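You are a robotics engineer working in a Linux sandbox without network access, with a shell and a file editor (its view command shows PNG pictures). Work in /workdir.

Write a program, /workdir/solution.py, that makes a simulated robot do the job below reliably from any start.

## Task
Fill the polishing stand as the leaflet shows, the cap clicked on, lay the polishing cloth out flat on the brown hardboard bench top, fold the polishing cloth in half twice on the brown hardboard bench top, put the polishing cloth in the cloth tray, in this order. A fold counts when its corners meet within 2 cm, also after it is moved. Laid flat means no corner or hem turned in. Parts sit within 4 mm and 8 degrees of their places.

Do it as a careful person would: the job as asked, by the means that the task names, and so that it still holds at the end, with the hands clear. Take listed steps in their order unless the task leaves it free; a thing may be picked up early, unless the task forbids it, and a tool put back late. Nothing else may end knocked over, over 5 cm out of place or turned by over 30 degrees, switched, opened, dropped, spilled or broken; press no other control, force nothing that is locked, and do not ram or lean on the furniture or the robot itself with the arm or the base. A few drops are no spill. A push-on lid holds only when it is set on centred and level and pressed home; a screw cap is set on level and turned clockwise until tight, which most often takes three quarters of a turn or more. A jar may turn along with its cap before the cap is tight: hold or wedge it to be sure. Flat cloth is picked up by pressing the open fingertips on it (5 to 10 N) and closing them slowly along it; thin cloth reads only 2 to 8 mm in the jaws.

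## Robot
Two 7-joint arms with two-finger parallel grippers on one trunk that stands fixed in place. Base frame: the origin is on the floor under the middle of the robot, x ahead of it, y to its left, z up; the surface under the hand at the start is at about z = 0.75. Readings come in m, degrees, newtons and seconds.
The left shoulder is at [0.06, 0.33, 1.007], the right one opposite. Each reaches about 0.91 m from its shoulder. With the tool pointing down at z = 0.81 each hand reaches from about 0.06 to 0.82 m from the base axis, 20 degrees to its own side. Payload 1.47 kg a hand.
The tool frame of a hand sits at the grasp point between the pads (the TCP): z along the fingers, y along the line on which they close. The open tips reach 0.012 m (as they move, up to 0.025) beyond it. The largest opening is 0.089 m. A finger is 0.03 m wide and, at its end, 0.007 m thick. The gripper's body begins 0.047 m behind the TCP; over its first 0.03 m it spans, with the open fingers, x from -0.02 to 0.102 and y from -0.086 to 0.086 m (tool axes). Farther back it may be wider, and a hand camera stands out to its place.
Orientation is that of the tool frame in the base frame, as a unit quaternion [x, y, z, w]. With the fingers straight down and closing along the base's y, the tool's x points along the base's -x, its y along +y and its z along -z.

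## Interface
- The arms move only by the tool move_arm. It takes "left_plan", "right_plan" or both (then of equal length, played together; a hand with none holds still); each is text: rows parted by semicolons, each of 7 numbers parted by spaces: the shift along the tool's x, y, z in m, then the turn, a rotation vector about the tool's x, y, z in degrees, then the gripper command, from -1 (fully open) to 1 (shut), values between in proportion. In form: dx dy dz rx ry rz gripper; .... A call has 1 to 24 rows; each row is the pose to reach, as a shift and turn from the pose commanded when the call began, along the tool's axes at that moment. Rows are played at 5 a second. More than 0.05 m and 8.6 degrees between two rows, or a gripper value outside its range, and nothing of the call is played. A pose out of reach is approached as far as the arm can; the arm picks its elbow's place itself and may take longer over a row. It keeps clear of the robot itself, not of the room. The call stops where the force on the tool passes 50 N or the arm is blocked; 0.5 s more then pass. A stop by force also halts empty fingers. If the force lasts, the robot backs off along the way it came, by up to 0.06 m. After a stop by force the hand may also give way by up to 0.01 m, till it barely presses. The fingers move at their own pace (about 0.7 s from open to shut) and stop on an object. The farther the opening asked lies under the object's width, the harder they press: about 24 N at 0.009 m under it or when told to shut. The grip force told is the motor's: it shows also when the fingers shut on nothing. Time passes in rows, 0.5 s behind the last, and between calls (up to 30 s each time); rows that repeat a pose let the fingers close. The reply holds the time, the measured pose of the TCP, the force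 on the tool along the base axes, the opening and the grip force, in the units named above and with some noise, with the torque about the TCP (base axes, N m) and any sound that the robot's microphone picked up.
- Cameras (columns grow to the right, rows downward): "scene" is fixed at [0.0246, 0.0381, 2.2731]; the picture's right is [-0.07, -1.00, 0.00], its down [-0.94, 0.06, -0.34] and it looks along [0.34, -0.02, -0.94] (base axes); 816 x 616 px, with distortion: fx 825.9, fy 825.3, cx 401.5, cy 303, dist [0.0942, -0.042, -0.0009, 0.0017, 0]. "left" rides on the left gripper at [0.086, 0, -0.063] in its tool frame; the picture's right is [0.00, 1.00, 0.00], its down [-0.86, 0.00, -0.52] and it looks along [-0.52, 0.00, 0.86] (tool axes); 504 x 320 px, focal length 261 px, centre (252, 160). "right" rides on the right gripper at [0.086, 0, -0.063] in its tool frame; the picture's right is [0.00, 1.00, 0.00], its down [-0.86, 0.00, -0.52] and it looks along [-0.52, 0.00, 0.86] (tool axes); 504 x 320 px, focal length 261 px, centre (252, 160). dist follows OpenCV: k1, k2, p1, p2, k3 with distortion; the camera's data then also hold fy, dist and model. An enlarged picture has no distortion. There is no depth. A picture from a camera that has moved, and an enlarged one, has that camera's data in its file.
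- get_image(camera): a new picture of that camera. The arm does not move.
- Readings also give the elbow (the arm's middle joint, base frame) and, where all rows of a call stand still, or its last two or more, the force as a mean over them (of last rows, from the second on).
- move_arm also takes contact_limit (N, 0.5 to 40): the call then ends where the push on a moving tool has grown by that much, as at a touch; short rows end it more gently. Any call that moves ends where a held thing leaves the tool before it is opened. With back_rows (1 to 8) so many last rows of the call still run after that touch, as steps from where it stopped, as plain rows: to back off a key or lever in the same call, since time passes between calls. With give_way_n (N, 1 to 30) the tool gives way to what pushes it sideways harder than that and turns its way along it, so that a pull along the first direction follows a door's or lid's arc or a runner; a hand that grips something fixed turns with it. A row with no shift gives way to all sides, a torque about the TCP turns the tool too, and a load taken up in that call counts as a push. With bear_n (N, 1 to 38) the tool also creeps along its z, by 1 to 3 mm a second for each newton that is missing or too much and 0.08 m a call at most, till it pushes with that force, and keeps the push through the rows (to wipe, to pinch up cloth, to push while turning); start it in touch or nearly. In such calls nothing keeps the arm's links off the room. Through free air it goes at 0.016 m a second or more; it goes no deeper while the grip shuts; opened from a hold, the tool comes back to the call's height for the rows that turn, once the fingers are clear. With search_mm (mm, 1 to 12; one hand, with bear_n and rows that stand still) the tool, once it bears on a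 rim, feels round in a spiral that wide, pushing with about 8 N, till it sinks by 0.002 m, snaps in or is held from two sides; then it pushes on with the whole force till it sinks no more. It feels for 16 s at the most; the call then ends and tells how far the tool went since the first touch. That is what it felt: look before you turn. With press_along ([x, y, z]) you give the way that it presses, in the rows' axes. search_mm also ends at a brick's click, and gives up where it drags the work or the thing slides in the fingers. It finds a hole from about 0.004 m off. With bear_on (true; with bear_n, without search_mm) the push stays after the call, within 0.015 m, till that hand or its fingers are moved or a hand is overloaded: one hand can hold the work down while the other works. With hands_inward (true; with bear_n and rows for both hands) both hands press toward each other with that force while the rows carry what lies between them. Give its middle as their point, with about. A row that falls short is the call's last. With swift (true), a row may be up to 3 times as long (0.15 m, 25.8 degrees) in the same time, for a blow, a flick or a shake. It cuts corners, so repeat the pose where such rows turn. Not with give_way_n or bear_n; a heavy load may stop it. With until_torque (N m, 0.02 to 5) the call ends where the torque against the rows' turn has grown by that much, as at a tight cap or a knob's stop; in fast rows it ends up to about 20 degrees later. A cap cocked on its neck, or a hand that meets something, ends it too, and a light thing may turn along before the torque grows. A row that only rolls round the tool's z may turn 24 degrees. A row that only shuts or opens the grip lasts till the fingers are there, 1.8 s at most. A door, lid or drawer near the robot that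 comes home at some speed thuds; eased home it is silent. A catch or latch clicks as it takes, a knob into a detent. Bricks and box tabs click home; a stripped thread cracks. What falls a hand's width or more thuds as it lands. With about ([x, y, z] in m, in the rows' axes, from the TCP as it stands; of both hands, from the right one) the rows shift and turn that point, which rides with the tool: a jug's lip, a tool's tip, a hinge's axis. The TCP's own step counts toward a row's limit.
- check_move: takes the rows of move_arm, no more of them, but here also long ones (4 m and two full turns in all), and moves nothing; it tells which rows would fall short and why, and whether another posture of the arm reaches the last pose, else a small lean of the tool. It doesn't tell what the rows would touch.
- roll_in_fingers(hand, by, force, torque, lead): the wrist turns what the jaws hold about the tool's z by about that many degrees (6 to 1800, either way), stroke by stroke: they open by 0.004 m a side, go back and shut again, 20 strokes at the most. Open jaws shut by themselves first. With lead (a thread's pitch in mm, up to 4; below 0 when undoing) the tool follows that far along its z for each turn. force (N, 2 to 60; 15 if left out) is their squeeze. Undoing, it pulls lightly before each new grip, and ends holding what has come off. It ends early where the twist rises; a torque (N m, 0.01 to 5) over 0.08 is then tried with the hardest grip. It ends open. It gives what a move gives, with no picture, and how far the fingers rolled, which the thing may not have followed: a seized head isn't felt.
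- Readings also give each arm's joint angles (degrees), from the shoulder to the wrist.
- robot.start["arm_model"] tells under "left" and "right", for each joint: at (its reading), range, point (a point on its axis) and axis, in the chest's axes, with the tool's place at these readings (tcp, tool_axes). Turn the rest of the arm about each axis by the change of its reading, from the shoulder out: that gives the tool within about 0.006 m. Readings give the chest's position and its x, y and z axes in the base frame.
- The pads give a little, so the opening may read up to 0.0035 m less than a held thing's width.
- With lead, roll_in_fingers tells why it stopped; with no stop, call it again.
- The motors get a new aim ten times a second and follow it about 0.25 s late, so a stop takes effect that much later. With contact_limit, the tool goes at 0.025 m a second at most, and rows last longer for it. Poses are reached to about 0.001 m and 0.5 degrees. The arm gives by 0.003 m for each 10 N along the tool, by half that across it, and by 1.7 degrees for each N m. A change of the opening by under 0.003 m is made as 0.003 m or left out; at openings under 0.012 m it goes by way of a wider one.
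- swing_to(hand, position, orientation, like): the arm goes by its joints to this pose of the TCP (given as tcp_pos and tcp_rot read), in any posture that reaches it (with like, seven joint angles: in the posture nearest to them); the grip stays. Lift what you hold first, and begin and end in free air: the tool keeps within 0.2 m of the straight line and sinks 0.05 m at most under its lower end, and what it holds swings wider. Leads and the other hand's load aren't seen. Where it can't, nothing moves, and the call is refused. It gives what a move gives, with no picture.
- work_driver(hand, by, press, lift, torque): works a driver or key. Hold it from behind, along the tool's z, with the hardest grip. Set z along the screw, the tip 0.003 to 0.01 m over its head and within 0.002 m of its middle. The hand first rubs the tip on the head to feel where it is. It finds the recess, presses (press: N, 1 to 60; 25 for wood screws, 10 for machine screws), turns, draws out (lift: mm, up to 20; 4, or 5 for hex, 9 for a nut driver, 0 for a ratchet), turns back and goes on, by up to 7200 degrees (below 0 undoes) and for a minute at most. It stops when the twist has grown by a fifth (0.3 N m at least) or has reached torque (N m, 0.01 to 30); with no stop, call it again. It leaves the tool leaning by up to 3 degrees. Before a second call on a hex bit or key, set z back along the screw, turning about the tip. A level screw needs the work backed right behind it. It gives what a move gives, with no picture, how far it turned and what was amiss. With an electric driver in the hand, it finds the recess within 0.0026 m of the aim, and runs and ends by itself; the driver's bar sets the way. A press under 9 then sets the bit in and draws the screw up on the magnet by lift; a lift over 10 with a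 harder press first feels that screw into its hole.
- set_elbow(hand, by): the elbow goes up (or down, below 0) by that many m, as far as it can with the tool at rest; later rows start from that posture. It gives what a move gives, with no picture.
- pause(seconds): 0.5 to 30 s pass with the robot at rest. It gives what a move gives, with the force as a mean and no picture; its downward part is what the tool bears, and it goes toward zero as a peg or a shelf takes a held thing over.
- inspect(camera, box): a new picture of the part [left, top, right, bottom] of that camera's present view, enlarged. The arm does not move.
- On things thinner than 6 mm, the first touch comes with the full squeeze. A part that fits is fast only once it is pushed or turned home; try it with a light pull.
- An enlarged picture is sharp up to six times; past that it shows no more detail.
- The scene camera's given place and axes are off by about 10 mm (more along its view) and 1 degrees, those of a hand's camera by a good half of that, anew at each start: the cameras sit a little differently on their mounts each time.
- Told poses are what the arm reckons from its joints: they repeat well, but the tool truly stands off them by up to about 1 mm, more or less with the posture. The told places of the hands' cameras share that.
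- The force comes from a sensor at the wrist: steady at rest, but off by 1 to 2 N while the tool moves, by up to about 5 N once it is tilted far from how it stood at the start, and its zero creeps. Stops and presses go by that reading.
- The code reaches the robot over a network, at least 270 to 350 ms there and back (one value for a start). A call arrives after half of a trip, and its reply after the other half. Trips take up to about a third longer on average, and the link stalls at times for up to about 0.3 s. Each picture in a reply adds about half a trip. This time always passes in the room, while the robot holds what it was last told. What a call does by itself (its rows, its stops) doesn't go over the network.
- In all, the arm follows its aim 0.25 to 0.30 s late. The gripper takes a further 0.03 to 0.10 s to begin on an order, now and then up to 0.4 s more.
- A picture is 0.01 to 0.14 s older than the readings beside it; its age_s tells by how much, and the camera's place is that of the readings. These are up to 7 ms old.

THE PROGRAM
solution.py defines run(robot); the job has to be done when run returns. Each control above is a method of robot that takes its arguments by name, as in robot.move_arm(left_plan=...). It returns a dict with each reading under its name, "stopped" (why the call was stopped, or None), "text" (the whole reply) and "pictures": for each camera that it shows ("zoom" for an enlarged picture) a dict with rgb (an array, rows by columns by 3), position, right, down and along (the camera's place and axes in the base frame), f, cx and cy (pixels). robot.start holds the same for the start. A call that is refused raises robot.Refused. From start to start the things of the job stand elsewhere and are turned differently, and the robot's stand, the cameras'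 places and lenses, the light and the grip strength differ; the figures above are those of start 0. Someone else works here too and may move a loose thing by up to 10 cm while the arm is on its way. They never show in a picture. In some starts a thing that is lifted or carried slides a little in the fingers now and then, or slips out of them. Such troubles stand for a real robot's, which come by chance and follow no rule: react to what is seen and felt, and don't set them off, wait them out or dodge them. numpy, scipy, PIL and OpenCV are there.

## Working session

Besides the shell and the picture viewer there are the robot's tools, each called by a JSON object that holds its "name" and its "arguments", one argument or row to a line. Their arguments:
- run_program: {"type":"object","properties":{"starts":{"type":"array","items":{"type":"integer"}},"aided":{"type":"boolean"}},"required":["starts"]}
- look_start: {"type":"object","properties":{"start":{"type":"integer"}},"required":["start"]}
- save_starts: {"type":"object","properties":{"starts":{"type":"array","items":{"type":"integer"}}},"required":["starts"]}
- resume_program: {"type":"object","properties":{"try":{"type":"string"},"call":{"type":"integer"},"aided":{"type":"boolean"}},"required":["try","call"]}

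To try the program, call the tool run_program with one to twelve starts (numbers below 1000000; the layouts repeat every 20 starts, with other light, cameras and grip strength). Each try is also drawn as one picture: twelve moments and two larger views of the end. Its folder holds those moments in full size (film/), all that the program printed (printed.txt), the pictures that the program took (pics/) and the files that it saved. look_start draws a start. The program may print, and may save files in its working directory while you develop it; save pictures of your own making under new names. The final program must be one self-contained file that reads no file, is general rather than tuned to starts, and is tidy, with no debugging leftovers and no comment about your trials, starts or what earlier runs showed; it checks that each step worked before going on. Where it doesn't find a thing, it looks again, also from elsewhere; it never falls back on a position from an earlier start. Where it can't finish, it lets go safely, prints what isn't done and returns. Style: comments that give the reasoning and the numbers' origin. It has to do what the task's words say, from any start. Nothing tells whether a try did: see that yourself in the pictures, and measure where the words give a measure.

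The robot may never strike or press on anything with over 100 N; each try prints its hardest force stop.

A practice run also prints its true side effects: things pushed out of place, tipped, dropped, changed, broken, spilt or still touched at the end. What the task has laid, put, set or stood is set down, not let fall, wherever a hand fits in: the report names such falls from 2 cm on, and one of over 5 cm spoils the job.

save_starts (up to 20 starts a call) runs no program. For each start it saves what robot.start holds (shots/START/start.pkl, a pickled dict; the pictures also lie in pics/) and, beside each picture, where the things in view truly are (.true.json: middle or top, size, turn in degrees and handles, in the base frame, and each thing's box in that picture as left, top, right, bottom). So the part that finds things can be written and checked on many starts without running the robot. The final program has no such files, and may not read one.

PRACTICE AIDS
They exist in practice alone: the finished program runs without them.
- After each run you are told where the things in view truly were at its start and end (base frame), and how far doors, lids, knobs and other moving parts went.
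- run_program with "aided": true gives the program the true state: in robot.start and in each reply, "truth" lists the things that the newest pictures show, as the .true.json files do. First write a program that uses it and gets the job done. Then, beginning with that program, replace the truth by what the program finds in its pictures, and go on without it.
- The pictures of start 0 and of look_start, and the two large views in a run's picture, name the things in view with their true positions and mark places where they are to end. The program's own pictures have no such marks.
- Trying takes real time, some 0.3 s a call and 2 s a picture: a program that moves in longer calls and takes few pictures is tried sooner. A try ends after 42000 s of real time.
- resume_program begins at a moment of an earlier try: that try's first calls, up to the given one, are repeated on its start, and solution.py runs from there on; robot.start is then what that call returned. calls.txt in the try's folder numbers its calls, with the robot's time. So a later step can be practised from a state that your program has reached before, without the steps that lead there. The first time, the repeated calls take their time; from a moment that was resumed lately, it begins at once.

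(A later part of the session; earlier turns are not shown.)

```bash
cd /workdir && wc -l src/* && ls runs | tail -15 && cat dev/build.py
```

```text
   458 src/10_motion.py
   303 src/20_camera.py
   279 src/30_shapes.py
    63 src/35_bench.py
   248 src/40_kit.py
   459 src/42_fill.py
   146 src/50_outline.py
   235 src/60_hands.py
   170 src/70_cloth.py
   147 src/71_corners.py
   227 src/72_flatten.py
   217 src/74_fold.py
   102 src/76_stow.py
    60 src/90_run.py
  3114 total
103_start150
103_start151
103_start152
104_start153
104_start154
104_start155
104_start156
104_start157
104_start158
104_start159
104_start161
104_start164
104_start166
104_start168
104_start169
"""build.py [exp/file.py ...]: join the sources (and an experiment) into solution.py; lines ending in #D are for experiments only"""
import sys,glob,re
parts=[open(f).read().strip('\n') for f in sorted(glob.glob('/workdir/src/*.py'))]
if len(sys.argv)>1:
    parts.append(open('/workdir/dev/debug.py').read())
    parts+= [open(f).read() for f in sys.argv[1:]]
else:
    parts=['\n'.join(l for l in p.split('\n') if not l.rstrip().endswith('#D')) for p in parts]
open('/workdir/solution.py','w').write('\n\n\n'.join(parts).rstrip('\n')+'\n')
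compile(open('/workdir/solution.py').read(),'solution.py','exec')
```

```bash
cd /workdir && cat src/71_corners.py src/90_run.py
```

```text
# ----------------------------------------------------------------------------
# The cloth's corners
# ----------------------------------------------------------------------------

# A corner that has lain creased keeps a curl. Pointing down it is rolled under when its layer is laid
# down, and pointing up it stands off from the others; the outline shows neither.
FLAT_CURLS = (0.0085, 0.0085, 0.0115)   # a higher tip is bent back before folding; round by round
STACK_CURL = 0.0175     # the folded cloth's top tip may stand so high and still meet the bottom one


def weave(view, xy, z):
    """A picture's detail of about a millimetre, with even contrast."""
    millimetre = 0.001 * view.f / np.linalg.norm(view.place - at(xy, z))

    def smooth(image, size):
        return cv2.GaussianBlur(image, (0, 0), size * millimetre)

    grey = np.log(view.rgb.astype(np.float32) + 8).mean(axis=2)
    detail = smooth(grey, 0.4) - smooth(grey, 2)
    return detail / np.sqrt(smooth(detail ** 2, 1.5) + 1e-6)


def tip_height(views, corner, out, z, depth):
    """How high the cloth's tip stands that lies at most `depth` behind a corner of the outline.

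    At each place the cloth has the height at which three views agree best about its weave.
    """
    chart = Chart(corner - 0.01 * out - 0.035, corner - 0.01 * out + 0.035, 0.0005)
    heights, weaves, agreement = np.arange(-0.004, 0.04, 0.001), [weave(view, corner, z) for view in views], []
    for height in heights:
        points = chart.points(z + height)
        samples = [view.sample(image, points) for view, image in zip(views, weaves)]
        cloth = np.min([view.sample(view.mask("yellow"), points) for view in views], axis=0) > 0.5
        agreement.append(cloth * cv2.GaussianBlur(sum(a * b for a, b in itertools.combinations(samples, 2)) / 3, (0, 0), 4))
    relief = np.where(np.max(agreement, axis=0) > 0.33, heights[np.argmax(agreement, axis=0)], -1.0)
    # False matches make specks of under 2.5 mm. Waves in the hems lie further in than the tip.
    relief, along = ndimage.grey_opening(relief, size=(5, 5)), (chart.points(z)[..., :2] - corner) @ out
    return max(0.0, relief.flat[np.argmax(relief + 0.7 * along - (along < -depth))])


class Corners:
    """Looks closely at the corners, feels them, and bends back those that curl."""

    def __init__(self, place):
        self.place, self.hands, self.rig, self.z = place, place.hands, place.rig, place.z

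    def heights(self, outline, arm, corners, level, depth):
        """The heights of these tips, from enlarged views where a hand's camera is and at two places beside that."""
        start, outward, views = arm.p, Y if arm is self.rig.left else -Y, []
        for shift in (0 * X, 0.07 * X + 0.06 * outward, 0.01 * X + 0.13 * outward):
            if shift.any():
                self.rig.go(arm, start + at(shift, 0), step=0.03)
            views.append([self.rig.zoom(arm, at(xy, level + 0.01)) for xy in corners])
        self.spy(outline, arm, corners, views)  #D
        return [tip_height(triple, xy, unit(xy - outline.box.mean(axis=0)), level, depth)
                for xy, triple in zip(corners, zip(*views))]

    def spy(self, *a):  #D
        pass  #D

    def uncurl(self, outline, least):
        """Bend back the tips of the flat cloth that stand higher than `least`; False if there are none."""
        curled, quad = [], sorted(outline.quad, key=lambda xy: -xy[1])
        for arm, corners in zip(self.rig.arms, (quad[:2], quad[2:])):
            heights = self.heights(outline, arm, corners, self.z, 0.014)
            log("  tips", arm.name, *["%s %.0f" % ((1000 * (xy - outline.middle)).round(), 1000 * h) for xy, h in zip(corners, heights)])  #D
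            curled += [xy for xy, height in zip(corners, heights) if height > least]
        for xy in curled:
            # Opening again spreads the arch, so that the corner lies where it did.
            self.ruck(outline, xy, 0.006, self.z + THICKNESS, [0.045, 0.015, 0.045])
        return bool(curled)

    def settle(self, outline, level, look):
        """See to it that the folded cloth's four corners meet; returns its outline, or None if they do not."""
        for attempt in range(3):
            if not outline.is_folded(2):
                break
            apex = min(outline.box, key=lambda xy: xy @ self.place.heart)
            arm = min(self.rig.arms, key=lambda arm: math.dist(arm.p[:2], apex))
            height, = self.heights(outline, arm, [apex], level, 0.04)
            log("  top tip %.0f" % (1000 * height))  #D
            if height < STACK_CURL:
                return outline if self.feels_even(outline, apex, level) else None
            if attempt < 2:
                # Here the fingers stay shut: opening would push the inner layers back.
                self.ruck(outline, apex, 0.009, level + 4 * THICKNESS, [0.035, 0.016])
                outline = look()
        return None

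    def hand_for(self, spots, out, opening):
        """The arm and the tool's axes with which the fingers, one behind the other along `out`, can bear on all spots."""
        options = []
        for arm, side in itertools.product(self.rig.arms, (90, -90)):
            twist = wrap(heading(out) + side - arm.azimuth(spots[0]))
            yaw = arm.azimuth(spots[0]) + twist
            pitches = set.intersection(*[set(self.hands.pitches_for(arm, xy, yaw, opening)) for xy in spots])
            options += [(abs(pitch) / 15 + np.linalg.norm(spots[0] - arm.shoulder) + abs(twist) / 500, arm, tool(yaw, pitch))
                        for pitch in pitches]
        return min(options, key=lambda option: option[0], default=(0, None, None))[1:]

    def ruck(self, outline, corner, inset, level, openings):
        """Bend a tip the other way by pushing it up into an arch; pressing alone does not undo a curl.

        The outer finger bears `inset` behind the outline's corner, where the cloth would lie at `level`.
        """
        rig, out, wide = self.rig, unit(corner - outline.box.mean(axis=0)), openings[0]
        spot = corner - (inset + wide / 2) * out
        run_in = spot - 0.015 * out
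        arm, R = self.hand_for([spot, run_in], out, wide)
        log("  ruck", arm and arm.name, corner)  #D
        if not arm:
            return
        rig.park(rig.other(arm))
        rig.travel({arm: poised(run_in, self.z + POISED, R, wide)}, self.z + CROSSING, ROW_STEP)
        # Coming in low from behind lays a steep tip outward; from above it might be turned in.
        if (self.place.in_place(outline, {arm: spot}) and not
                rig.follow({arm: [poised(xy, level + 0.004, R, wide) for xy in (run_in, spot)]}, 0.01, onward=True)):
            rig.stay([arm], 6, onward=True, bear_n=PRESS)
            level = lowest(finger_boxes(wide), arm.p, arm.R)
            widths = [width for a, b in zip(openings, openings[1:]) for width in (*np.linspace(a, b, 6)[1:], b)]
            rig.follow({arm: [poised(spot - out * (wide - width) / 2, level, R, width) for width in widths]},
                       onward=True, bear_n=PRESS)
        self.hands.withdraw([arm])

    def feels_even(self, outline, apex, level):
        """Whether the folded cloth is no thicker behind its open corner than in its middle.

        A corner that is turned in under the top layer cannot be seen, but it makes a fifth layer.
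        """
        rig, out = self.rig, unit(apex - outline.box.mean(axis=0))
        spots = [apex - far * out for far in (0.075, 0.04, 0.028)]
        arm, R = self.hand_for(spots, out, 0.0)
        if not arm:
            return True
        rig.park(rig.other(arm))
        rig.travel({arm: poised(spots[0], self.z + POISED, R, 0.0)}, self.z + CROSSING, ROW_STEP)
        felt = []
        for xy in spots:
            rig.follow({arm: [poised(xy, level + height, R, 0.0) for height in (0.025, 0.009)]}, 0.012, onward=True)
            rig.stay([arm], 10, onward=True, bear_n=2.0)
            felt.append(arm.p[2])
            a = lowest(finger_boxes(0.0), arm.p, arm.R) - level, arm.force[2]  #D
            rig.stay([arm], 8, onward=True, bear_n=5.0)  #D
            log("   felt %.2f F %.1f   %.2f F %.1f" % (1000 * a[0], a[1], 1000 * (lowest(finger_boxes(0.0), arm.p, arm.R) - level), arm.force[2]), "pitch %.0f" % math.degrees(math.acos(-R[2, 2])))  #D
            rig.go(arm, at(arm.p, arm.p[2] + 0.02), step=0.01)
        self.hands.withdraw([arm])
        return max(felt[1:]) - felt[0] < 0.6 * LAYER
# ----------------------------------------------------------------------------
# The job
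# ----------------------------------------------------------------------------

STEPS = ["filling the stand", "laying the cloth flat", "folding it twice", "putting it in the tray"]


class Job:
    """The steps in their order; `done` counts those that have been seen to have worked."""

    def __init__(self, robot):
        self.rig, self.bench = Rig(robot), Bench()
        self.done = 0

    def fill_stand(self):
        """Returns the cloth's place of work beside the filled stand."""
        rig = self.rig
        rig.swing(rig.right, at(rig.right.shoulder + [0.29, -0.02], 1.1), tool(0))
        kit = Kit(rig, self.bench)
        kit.begin()
        Filler(kit).fill()
        self.done = 1
        place = Workplace(rig, self.bench, kit.stand, kit.rigid())
        place.begin()
        return place

    def do_cloth(self, place):
        """Lay out, fold and put away; a fold that is or comes undone is begun again from the flat cloth."""
        for _ in range(12):
            self.done = 1
            outline = Spreader(place).flatten()
            self.done = 2
            outline = Folder(place).twice(outline)
            outline = outline and Corners(place).settle(outline, place.z, place.look)
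            if outline:
                self.done = 3
                if Stower(place).put_away(outline):
                    self.done = 4
                    return
        raise Trouble("the cloth does not stay folded")

    def clear_hands(self):
        """Set down whatever a hand still holds, and take both up out of the way."""
        rig = self.rig
        for arm in rig.arms:
            if arm.grip < 0.002 < arm.width:
                rig.go(arm, at(arm.p, self.bench.z), step=0.005, contact_limit=3)
                rig.set_grip(arm, min(arm.width + 0.02, OPEN), 2)
            rig.go(arm, arm.drawn_in(at(arm.p, max(arm.p[2], self.bench.z + 0.2)), arm.R), step=0.02)
        for arm in rig.arms:
            rig.park(arm)


def run(robot):
    job = Job(robot)
    try:
        job.do_cloth(job.fill_stand())
    except (Trouble, robot.Refused) as trouble:
        print("Stopped because %s. Not done: %s." % (trouble, ", ".join(STEPS[job.done:])))
    job.clear_hands()
```

```bash
cd /workdir && cat src/50_outline.py src/60_hands.py
```

```text
# ----------------------------------------------------------------------------
# The cloth as the cameras see it
# ----------------------------------------------------------------------------

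SIDE = 0.312            # of the square cloth's outline when it lies flat, m
THICKNESS = 0.002


class Corner:
    """A pointed place of the outline.

    `before` and `after` are the directions of the two edges away from it, going
    anticlockwise; `flaw` tells how unlike a true corner of the cloth it is, and
    `way` how far round the outline it lies.
    """

    def __init__(self, xy, before, after, flaw, way):
        self.xy, self.before, self.after, self.flaw, self.way = xy, before, after, flaw, way
        self.inward = unit(before + after)


class Outline:
    """The cloth's footprint: what all views agree to be yellow at the bench's level."""

    def __init__(self, views, chart, z):
        self.chart, self.views = chart, views
        points = chart.points(z + THICKNESS)
        seen = sum(view.sample(view.clear, points) for view in views)
        other = sum(view.sample((1 - view.mask("yellow")) * view.clear, points) for view in views)
        yellow = ((seen > 0.9) & (other < 0.5 * np.maximum(1, seen - 1))).astype(np.uint8)
        yellow = cv2.morphologyEx(yellow, cv2.MORPH_CLOSE, np.ones((3, 3), np.uint8))
        contours, _ = cv2.findContours(yellow, cv2.RETR_EXTERNAL, cv2.CHAIN_APPROX_NONE)
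        contour = max(contours, key=cv2.contourArea, default=np.zeros((1, 1, 2), np.int32))
        self.area = cv2.contourArea(contour) * chart.cell ** 2
        self.share = self.area / SIDE ** 2
        self.mask = cv2.drawContours(np.zeros_like(yellow), [contour], -1, 1, -1)
        self.points = chart.place(contour[:, 0])
        if cv2.contourArea(self.points.astype(np.float32), True) < 0:
            self.points = self.points[::-1]
        self.length = cv2.arcLength(contour, True) * chart.cell
        self.middle = chart.low + np.array(ndimage.center_of_mass(self.mask)) * chart.cell
        self.whole = bool(np.all(seen[cv2.dilate(self.mask, np.ones((5, 5), np.uint8)) > 0] > 0.9))

    @cached_property
    def corners(self):
        """The places where two straight edges meet at about a right angle, anticlockwise."""
        way = np.r_[0, np.cumsum(np.linalg.norm(np.diff(self.points, axis=0), axis=1))]
        points = np.array([np.interp(np.arange(0, way[-1], 0.002), way, axis) for axis in self.points.T]).T
        found = []
        for k in range(len(points)):
            sides = [points[(k + sense * np.arange(3, 19)) % len(points)] for sense in (-1, 1)]
            lines = [np.linalg.svd(side - side.mean(axis=0))[2][0] for side in sides]
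            before, after = [line * np.sign(line @ (side[-1] - side[0])) for line, side in zip(lines, sides)]
            angle, xy, flaw = wrap(heading(before) - heading(after)), points[k], 99.0
            if 20 < angle < 140:
                s = np.linalg.solve(np.c_[before, -after], sides[1].mean(axis=0) - sides[0].mean(axis=0))[0]
                point = sides[0].mean(axis=0) + s * before
                bent = sum(np.std((side - point) @ left_of(line)) for side, line in zip(sides, lines))
                blunt = np.linalg.norm(point - xy)
                xy, flaw = point if blunt < 0.005 else xy, abs(angle - 88) / 25 + bent / 0.002 + blunt / 0.004
            found.append(Corner(xy, before, after, flaw, 0.002 * k))
        least = ndimage.minimum_filter1d([corner.flaw for corner in found], 21, mode="wrap")
        return [corner for corner, best in zip(found, least) if corner.flaw == best < 99]

    @cached_property
    def quad(self):
        """The four corners that span the largest area, anticlockwise."""
        hull = cv2.approxPolyDP(cv2.convexHull((1000 * self.points).astype(np.float32)), 1.5, True)[:, 0] / 1000
        fours = hull[list(itertools.combinations(range(len(hull)), 4))] if len(hull) > 3 else self.box[None]
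        a, b = fours[:, 2] - fours[:, 0], fours[:, 3] - fours[:, 1]
        areas = a[:, 0] * b[:, 1] - a[:, 1] * b[:, 0]
        best = np.abs(areas).argmax()
        quad = fours[best][::1 if areas[best] > 0 else -1].astype(float)
        # The picture blunts a corner; where its edges meet is truer.
        return np.array([next((corner.xy for corner in self.corners if np.linalg.norm(corner.xy - xy) < 0.006), xy)
                         for xy in quad])

    @property
    def sides(self):
        return np.linalg.norm(self.quad - np.roll(self.quad, -1, axis=0), axis=1)

    @property
    def diagonals(self):
        return np.linalg.norm(self.quad[:2] - self.quad[2:], axis=1)

    @property
    def waviness(self):
        """How far the outline strays from the straight lines between its four corners."""
        quad = (1000 * self.quad).astype(np.float32)
        return max(abs(cv2.pointPolygonTest(quad, (float(x), float(y)), True)) for x, y in 1000 * self.points[::3]) / 1000

    @cached_property
    def box(self):
        """The corners of the least rectangle round the outline."""
        return cv2.boxPoints(cv2.minAreaRect((1000 * self.points).astype(np.float32))).astype(float) / 1000

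    def axes(self, near):
        """Middle of that rectangle, its axis nearest to a direction, and its size along and across that."""
        u, v = sorted((self.box[1] - self.box[0], self.box[2] - self.box[1]), key=lambda e: -abs(unit(e) @ near))
        return self.box.mean(axis=0), unit(u) * np.sign(u @ near), np.linalg.norm(u), np.linalg.norm(v)

    def depth(self, xy):
        """How far inside the outline a place lies; below zero outside."""
        return cv2.pointPolygonTest((1000 * self.points).astype(np.float32), (1000.0 * xy[0], 1000.0 * xy[1]), True) / 1000

    def gap(self, apex):
        """How far the cloth stays from a corner of its box; 0 if it has a sharp corner there."""
        tip = max(self.points, key=lambda xy: xy @ (apex - self.box.mean(axis=0)))
        sharp = any(corner.flaw < 2.0 and np.linalg.norm(corner.xy - tip) < 0.007 for corner in self.corners)
        gap = -self.depth(apex)
        # The picture's blur and a slight curl blunt a corner by up to 8 mm.
        return 0.0 if sharp or gap < 0.008 else gap

    def is_flat(self, slack=0.012):
        """A corner turned in by as little as 15 mm bends the outline by 20; a pleat takes area and length.

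        `slack` is how much a side may fall short. The weave may lie skew by half as much again.
        """
        return (self.whole and self.share > 0.99 and self.waviness < 0.011
                and SIDE - slack < self.sides.min() and self.sides.max() < SIDE + 0.014
                and np.abs(self.diagonals - math.sqrt(2) * SIDE).max() < 0.02 and np.ptp(self.diagonals) < 2.1 * slack)

    def is_folded(self, times):
        """Whether the outline is the half or the quarter of the square that folds with meeting corners give."""
        short, long = sorted(self.axes(X)[2:])
        return (self.whole and abs(self.share * 2 ** times - 1.03) < 0.09
                and short < 0.172 and long < (0.335 if times == 1 else 0.178))

    def extent(self, origin, toward, width, percentile=50):
        """How far the cloth reaches from a point on it, measured over some width."""
        ahead, aside = (self.points - origin) @ toward, (self.points - origin) @ left_of(toward)
        ahead = ahead[(ahead > 0) & (np.abs(aside) < width / 2)]
        return np.percentile(ahead, percentile) if len(ahead) else 0.0

    def hem_near(self, corner, along, inward, inset):
        """Where a finger that comes from outside meets the hem that runs `along` from a corner."""
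        inside = corner + inset * along + 0.02 * inward
        return inside - inward * np.clip(self.extent(inside, -inward, 2 * FINGER_HALF, 90), 0.01, 0.03)

    def differs(self, view, xy, z):
        """The shares of the cloth and of the bare bench round a place that a new view shows otherwise."""
        offsets = np.stack(np.mgrid[-0.06:0.061:0.003, -0.06:0.061:0.003], -1)
        points = np.dstack([xy + offsets, np.full(offsets.shape[:2], z + THICKNESS)])
        was, now = self.chart.lookup(self.mask, points[..., :2]) > 0.5, view.sample(view.mask("yellow"), points) > 0.5
        seen = view.sees(points)
        return (seen & was & ~now).sum() / max(seen.sum(), 1), (seen & ~was & now).sum() / max(seen.sum(), 1)
# ----------------------------------------------------------------------------
# Two hands on the cloth
# ----------------------------------------------------------------------------

PRESS = 7.0             # N on the open fingertips for a pinch: the middle of what the task advises
SLIDE = 3.0             # N on shut fingertips to slide the cloth: it clings to them far more than to the bench
ONE_LAYER = 0.0012      # a pinch of one layer reads 2 to 3 mm, an empty one 0
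LAYER = 0.00115         # what a layer measures under a pressing fingertip
CROSSING = 0.14         # fingertips over the bench on the way: above the capped bottle
POISED = 0.075          # and before they go down: above a heap of cloth

# A hem is pinched from its edge: the outer finger comes down on the bench just beyond it and pushes it
# against the inner one, which pins the cloth. All layers then stand up between them as one low ridge.
HEM_OPENING = 0.05
BEYOND_HEM = 0.003
HEM_INSET = 0.01        # from the corner to the finger's middle; a corner that sticks out would be creased
RIDGE = 0.042           # the length of cloth that such a ridge takes up
PITCHES = (0, 3, -3, 7, -7, 12, -12, 18, -18)
# A hem that has been turned over is let go on the move: way, height over the cloth and opening. The
# trailing finger stays while the grip opens, then pushes the ridge over and strokes it flat.
LEAVE = [(0.015, 0.006, 0.03), (0.035, 0.004, None), (0.07, 0.0025, None)]


class Stance:
    """Both hands' places as figures that can be blended without the hands crossing.

    middle: between the fingertips; height: their lowest edge's over the bench;
    angle: the turn of the line from right to left, 0 when they are side by side;
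    half: half their distance; yaws, pitches and rolls: of the left and the right tool, the yaws not wrapped.
    """

    def __init__(self, middle, height, angle, half, yaws, pitches=(0.0, 0.0), rolls=(0.0, 0.0)):
        self.middle, self.height, self.angle, self.half = np.array(middle, float), height, angle, half
        self.yaws, self.pitches, self.rolls = np.array([yaws, pitches, rolls], float)

    @classmethod
    def on(cls, left, right, *turns):
        return cls((left + right) / 2, 0.0, wrap(heading(left - right) - 90), np.linalg.norm(left - right) / 2,
                   *turns or [(0.0, 0.0)])

    def but(self, **changes):
        return Stance(**{**vars(self), **changes})

    def toward(self, other, share):
        return Stance(**{name: value + share * (vars(other)[name] - value) for name, value in vars(self).items()})

    @property
    def spots(self):
        return [self.middle + side * self.half * direction(self.angle + 90) for side in (1, -1)]


def poised(xy, z, R, opening):
    """The pose and opening that have the lowest edge of the fingertips at a height over a place."""
    p = at(xy - tip_reach(opening) * R[:2, 2], 0)
    return at(p, z - lowest(finger_boxes(opening), p, R)), R, opening


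def blended(stances, count=4):
    return [a.toward(b, (k + 1) / count) for a, b in zip(stances, stances[1:]) for k in range(count)]


class Hands:
    """The moves that all work on the cloth is made of."""

    def __init__(self, rig, bench, obstacles):
        self.rig, self.bench, self.z = rig, bench, bench.z
        self.arms = rig.arms
        self.obstacles = obstacles

    def poses(self, stance, opening=0.0):
        heights = self.z + stance.height + FINGER_HALF * np.abs(np.sin(np.radians(stance.pitches)))
        return {arm: arm.leaning(at(xy, z), tool(*turns), opening) for arm, xy, z, *turns in
                zip(self.arms, stance.spots, heights, stance.yaws, stance.pitches, stance.rolls)}

    def room(self, p, R, opening):
        return clearance(hand_boxes(opening), p, R, self.obstacles)

    def pitches_for(self, arm, xy, yaw, opening):
        """The pitches with which a hand can press both fingertips on a spot, the least first.

        Only pitch keeps the two tips level, so no other lean will do for a pinch. The fingers
        need room all the way to shut, or they might take the tray's wall between them.
        """
        across = direction(yaw + 90) * (opening / 2 + 0.007)
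        if abs(yaw - arm.azimuth(xy)) > 150 or self.bench.margin([xy + across, xy - across]) < 0.004:
            return
        for pitch in PITCHES:
            R = tool(yaw, pitch)
            p = at(xy, self.z) - tip_reach(opening) * R[:, 2]
            poses = [(p, opening), (p + 0.03 * UP, opening), (p + 0.01 * UP, opening / 2), (p + 0.01 * UP, 0.0)]
            if all(self.room(place, R, width) > 0.006 for place, width in poses) and arm.bends(p, R):
                yield pitch

    def hem_grips(self, hems, inwards, layers, choices):
        """Stances that pinch at two places, with their costs; `inwards` point from each hem into the cloth.

        Each hand has its camera toward either end of the hem. Its outer finger
        is lower by the thickness of the layers that the inner one stands on.
        """
        angle, hands = Stance.on(*hems).angle, []
        for arm, hem, other, inward in zip(self.arms, hems, hems[::-1], inwards):
            xy, grips = hem + inward * (HEM_OPENING / 2 - BEYOND_HEM), []
            for yaw in angle + wrap(heading(inward) - angle, 180) + np.array([90, -90]):
                # The camera stands out by 0.105 m and the other hand's wrist by 0.055 m.
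                if 0.06 < direction(yaw) @ (other - hem) <= math.dist(hem, other) < 0.15:
                    continue
                roll = math.degrees(layers * THICKNESS / (HEM_OPENING + 0.007)) * np.sign(inward @ direction(yaw + 90))
                grips += [(abs(pitch) / 15 + abs(yaw - arm.azimuth(xy)) / 300, xy, yaw, pitch, roll)
                          for pitch in itertools.islice(self.pitches_for(arm, xy, yaw, HEM_OPENING), choices)]
            hands.append(grips)
        for left, right in itertools.product(*hands):
            costs, spots, *turns = zip(left, right)
            yield sum(costs), Stance.on(*spots, *turns)

    def allows(self, stances, opening=0.0):
        """Whether the hands can take these stances, clear of each other and of all that stands about."""
        if any(abs(yaw - arm.azimuth(xy)) > 152 for stance in stances
               for arm, xy, yaw in zip(self.arms, stance.spots, stance.yaws)):
            return False
        for stance in stances:
            poses = self.poses(stance, opening)
            left, right = [arm.spheres(p, R, opening) for arm, (p, R) in poses.items()]
            if left is None or right is None or any(self.room(p, R, opening) < 0.004 for p, R in poses.values()):
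                return False
            if (spatial.distance.cdist(left[:, :3], right[:, :3]) - left[:, 3:] - right[:, 3]).min() < 0.012:
                return False
        return True

    def approach(self, grip):
        """The way from side by side to just over a grip; the hands turn before they close in."""
        wide = grip.but(height=CROSSING, half=max(grip.half, 0.13))
        return blended([Stance(grip.middle, 0.25, 0.0, 0.15, (0, 0)), wide], 3) + [
            grip.but(height=CROSSING - 0.02), grip.but(height=POISED)]

    def can_take(self, grip, opening=0.0):
        return self.allows([grip] + self.approach(grip)[::-1], opening)

    def glide(self, stances, step=0.03, opening=None):
        ways = [self.poses(stance, opening or 0.0) for stance in stances]
        return self.rig.follow({arm: [(*poses[arm], opening) for poses in ways] for arm in self.arms}, step, onward=True)

    def shift(self, moves, step=0.015, **options):
        """Move {arm: [(shift, opening), ...]} from where the hands are, without turning."""
        return self.rig.follow({arm: [(arm.p + shift, None, opening) for shift, opening in way]
                                for arm, way in moves.items()}, step, onward=True, **options)

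    def land(self, spots, force):
        """Bring the fingertips down on {arm: xy} and let them bear; False if they meet something hard first."""
        moves = {}
        for arm, xy in spots.items():
            sink = lowest(finger_boxes(arm.width), arm.p, arm.R) - self.z - 0.012
            # The last 0.01 m go along the fingers.
            moves[arm] = [(at(xy - arm.tip[:2] + 0.01 * arm.R[:2, 2] / arm.R[2, 2], -sink), None)]
        stop = self.shift(moves, 0.01)
        if stop or any(np.linalg.norm(arm.force) > 12 for arm in spots):
            log("   no landing", stop, *[arm.force for arm in spots])  #D
            return False
        self.rig.stay(spots, 6, onward=True, bear_n=force)
        return True

    def slide(self, stances, step=0.014):
        """Move bearing fingertips through stances; where a hand leans, its lowest edge keeps its height."""
        fingers, ways = finger_boxes(0.0), [self.poses(stance) for stance in stances]
        paths = {}
        for arm in self.arms:
            level = lowest(fingers, arm.p, arm.R)
            paths[arm] = [(at(p, level - lowest(fingers, at(p, 0), R)), R, None) for p, R in (way[arm] for way in ways)]
        return self.rig.follow(paths, step, onward=True, bear_n=SLIDE)

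    def pinch(self, spots, inwards):
        """Press the open fingertips on {arm: xy} and close them slowly, the one toward `inwards` staying where it is."""
        if self.land(spots, PRESS):
            log("   landed", *["%s h %.1f F %.0f" % (a.name[0], 1000 * (a.tip[2] - self.z), a.force[2]) for a in spots])  #D
            self.rig.follow({arm: [(arm.p + at(inwards[arm], 0) * (arm.grip - opening) / 2, None, opening)
                                   for opening in [*np.linspace(arm.grip, 0, 8)[1:], 0, 0]] for arm in spots},
                            onward=True, bear_n=PRESS)
            log("   pinch", *["%s w %.1f" % (a.name[0], a.width * 1000) for a in spots])  #D

    def take(self, spots, inwards, shifts, least=(ONE_LAYER, ONE_LAYER)):
        """Pinch with both hands; one that holds too little tries again, shifted inward. Returns those that fail."""
        failed = self.arms
        for shift in shifts:
            if shift:
                self.shift({arm: [(0.002 * UP, 0.02), (0.03 * UP, HEM_OPENING)] for arm in failed})
            self.pinch({arm: spots[arm] + shift * inwards[arm] for arm in failed}, inwards)
            failed = [arm for arm, width in zip(self.arms, least) if arm.grip > 0 or arm.width < width]
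            if not failed:
                break
        return failed

    def hold(self):
        return all(arm.width > ONE_LAYER for arm in self.arms)

    def leave(self, arms, toward, layers):
        """Let go of a hem that lies turned over, the top one of so many layers."""
        moves, opening = {}, LEAVE[0][2]
        for arm in arms:
            level = lowest(finger_boxes(opening), arm.p, arm.R) - self.z - layers * THICKNESS
            most = next((far for far in np.arange(LEAVE[-1][0], 0, -0.005)
                         if self.room(arm.p + at(far * toward, -level), arm.R, opening) > 0.004
                         and arm.posture(arm.p + at(far * toward, 0.04), arm.R) is not None), 0.0)
            moves[arm] = [(at(min(far, most) * toward, height - level), opening) for far, height, opening in LEAVE]
        self.shift(moves, 0.01)
        self.withdraw(arms)

    def withdraw(self, arms, opening=None):
        """Open, if asked to, and draw the fingers out upward."""
        if opening is not None and any(arm.grip < opening - 0.003 for arm in arms):
            self.shift({arm: [(0.003 * UP, (arm.grip + opening) / 2)] + [(0.004 * UP, opening)] * 2 for arm in arms})
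        paths = {}
        for arm in arms:
            back = arm.p - 0.03 * arm.R[:, 2]
            paths[arm] = [(back, None, None), (arm.drawn_in(back + 0.05 * UP, arm.R), None, None)]
        self.rig.follow(paths, 0.02, onward=True)

    def retreat(self, grip, opening):
        """Give up a grip and go back by the way in, on which the hands are known to miss each other."""
        self.withdraw(self.arms, opening)
        self.glide(self.approach(grip)[-2::-1], 0.04, opening)

    def stretch(self, most):
        """Draw the hands apart until the cloth between them is taut; returns half their distance."""
        left, right = self.arms
        apart = unit(at(left.p - right.p, 0))
        for _ in range(4):
            gap, pull = np.linalg.norm(left.tip - right.tip), (right.force - left.force) @ apart / 2
            # The wrists' force readings are good to about a newton.
            if gap > most - 0.002 or pull > 1.25:
                break
            self.shift({left: [(apart * (most - gap) / 2, None)], right: [(apart * (gap - most) / 2, None)]},
                       0.004, contact_limit=1.5)
        gap, pull = np.linalg.norm(left.tip - right.tip), (right.force - left.force) @ apart / 2
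        log("   taut at %.0f pull %.1f w %.1f %.1f" % (1000 * gap, pull, 1000 * left.width, 1000 * right.width))  #D
        # Each newton of pull has stretched cloth and arms by about a millimetre.
        return (gap - 0.001 * max(pull, 0)) / 2
```

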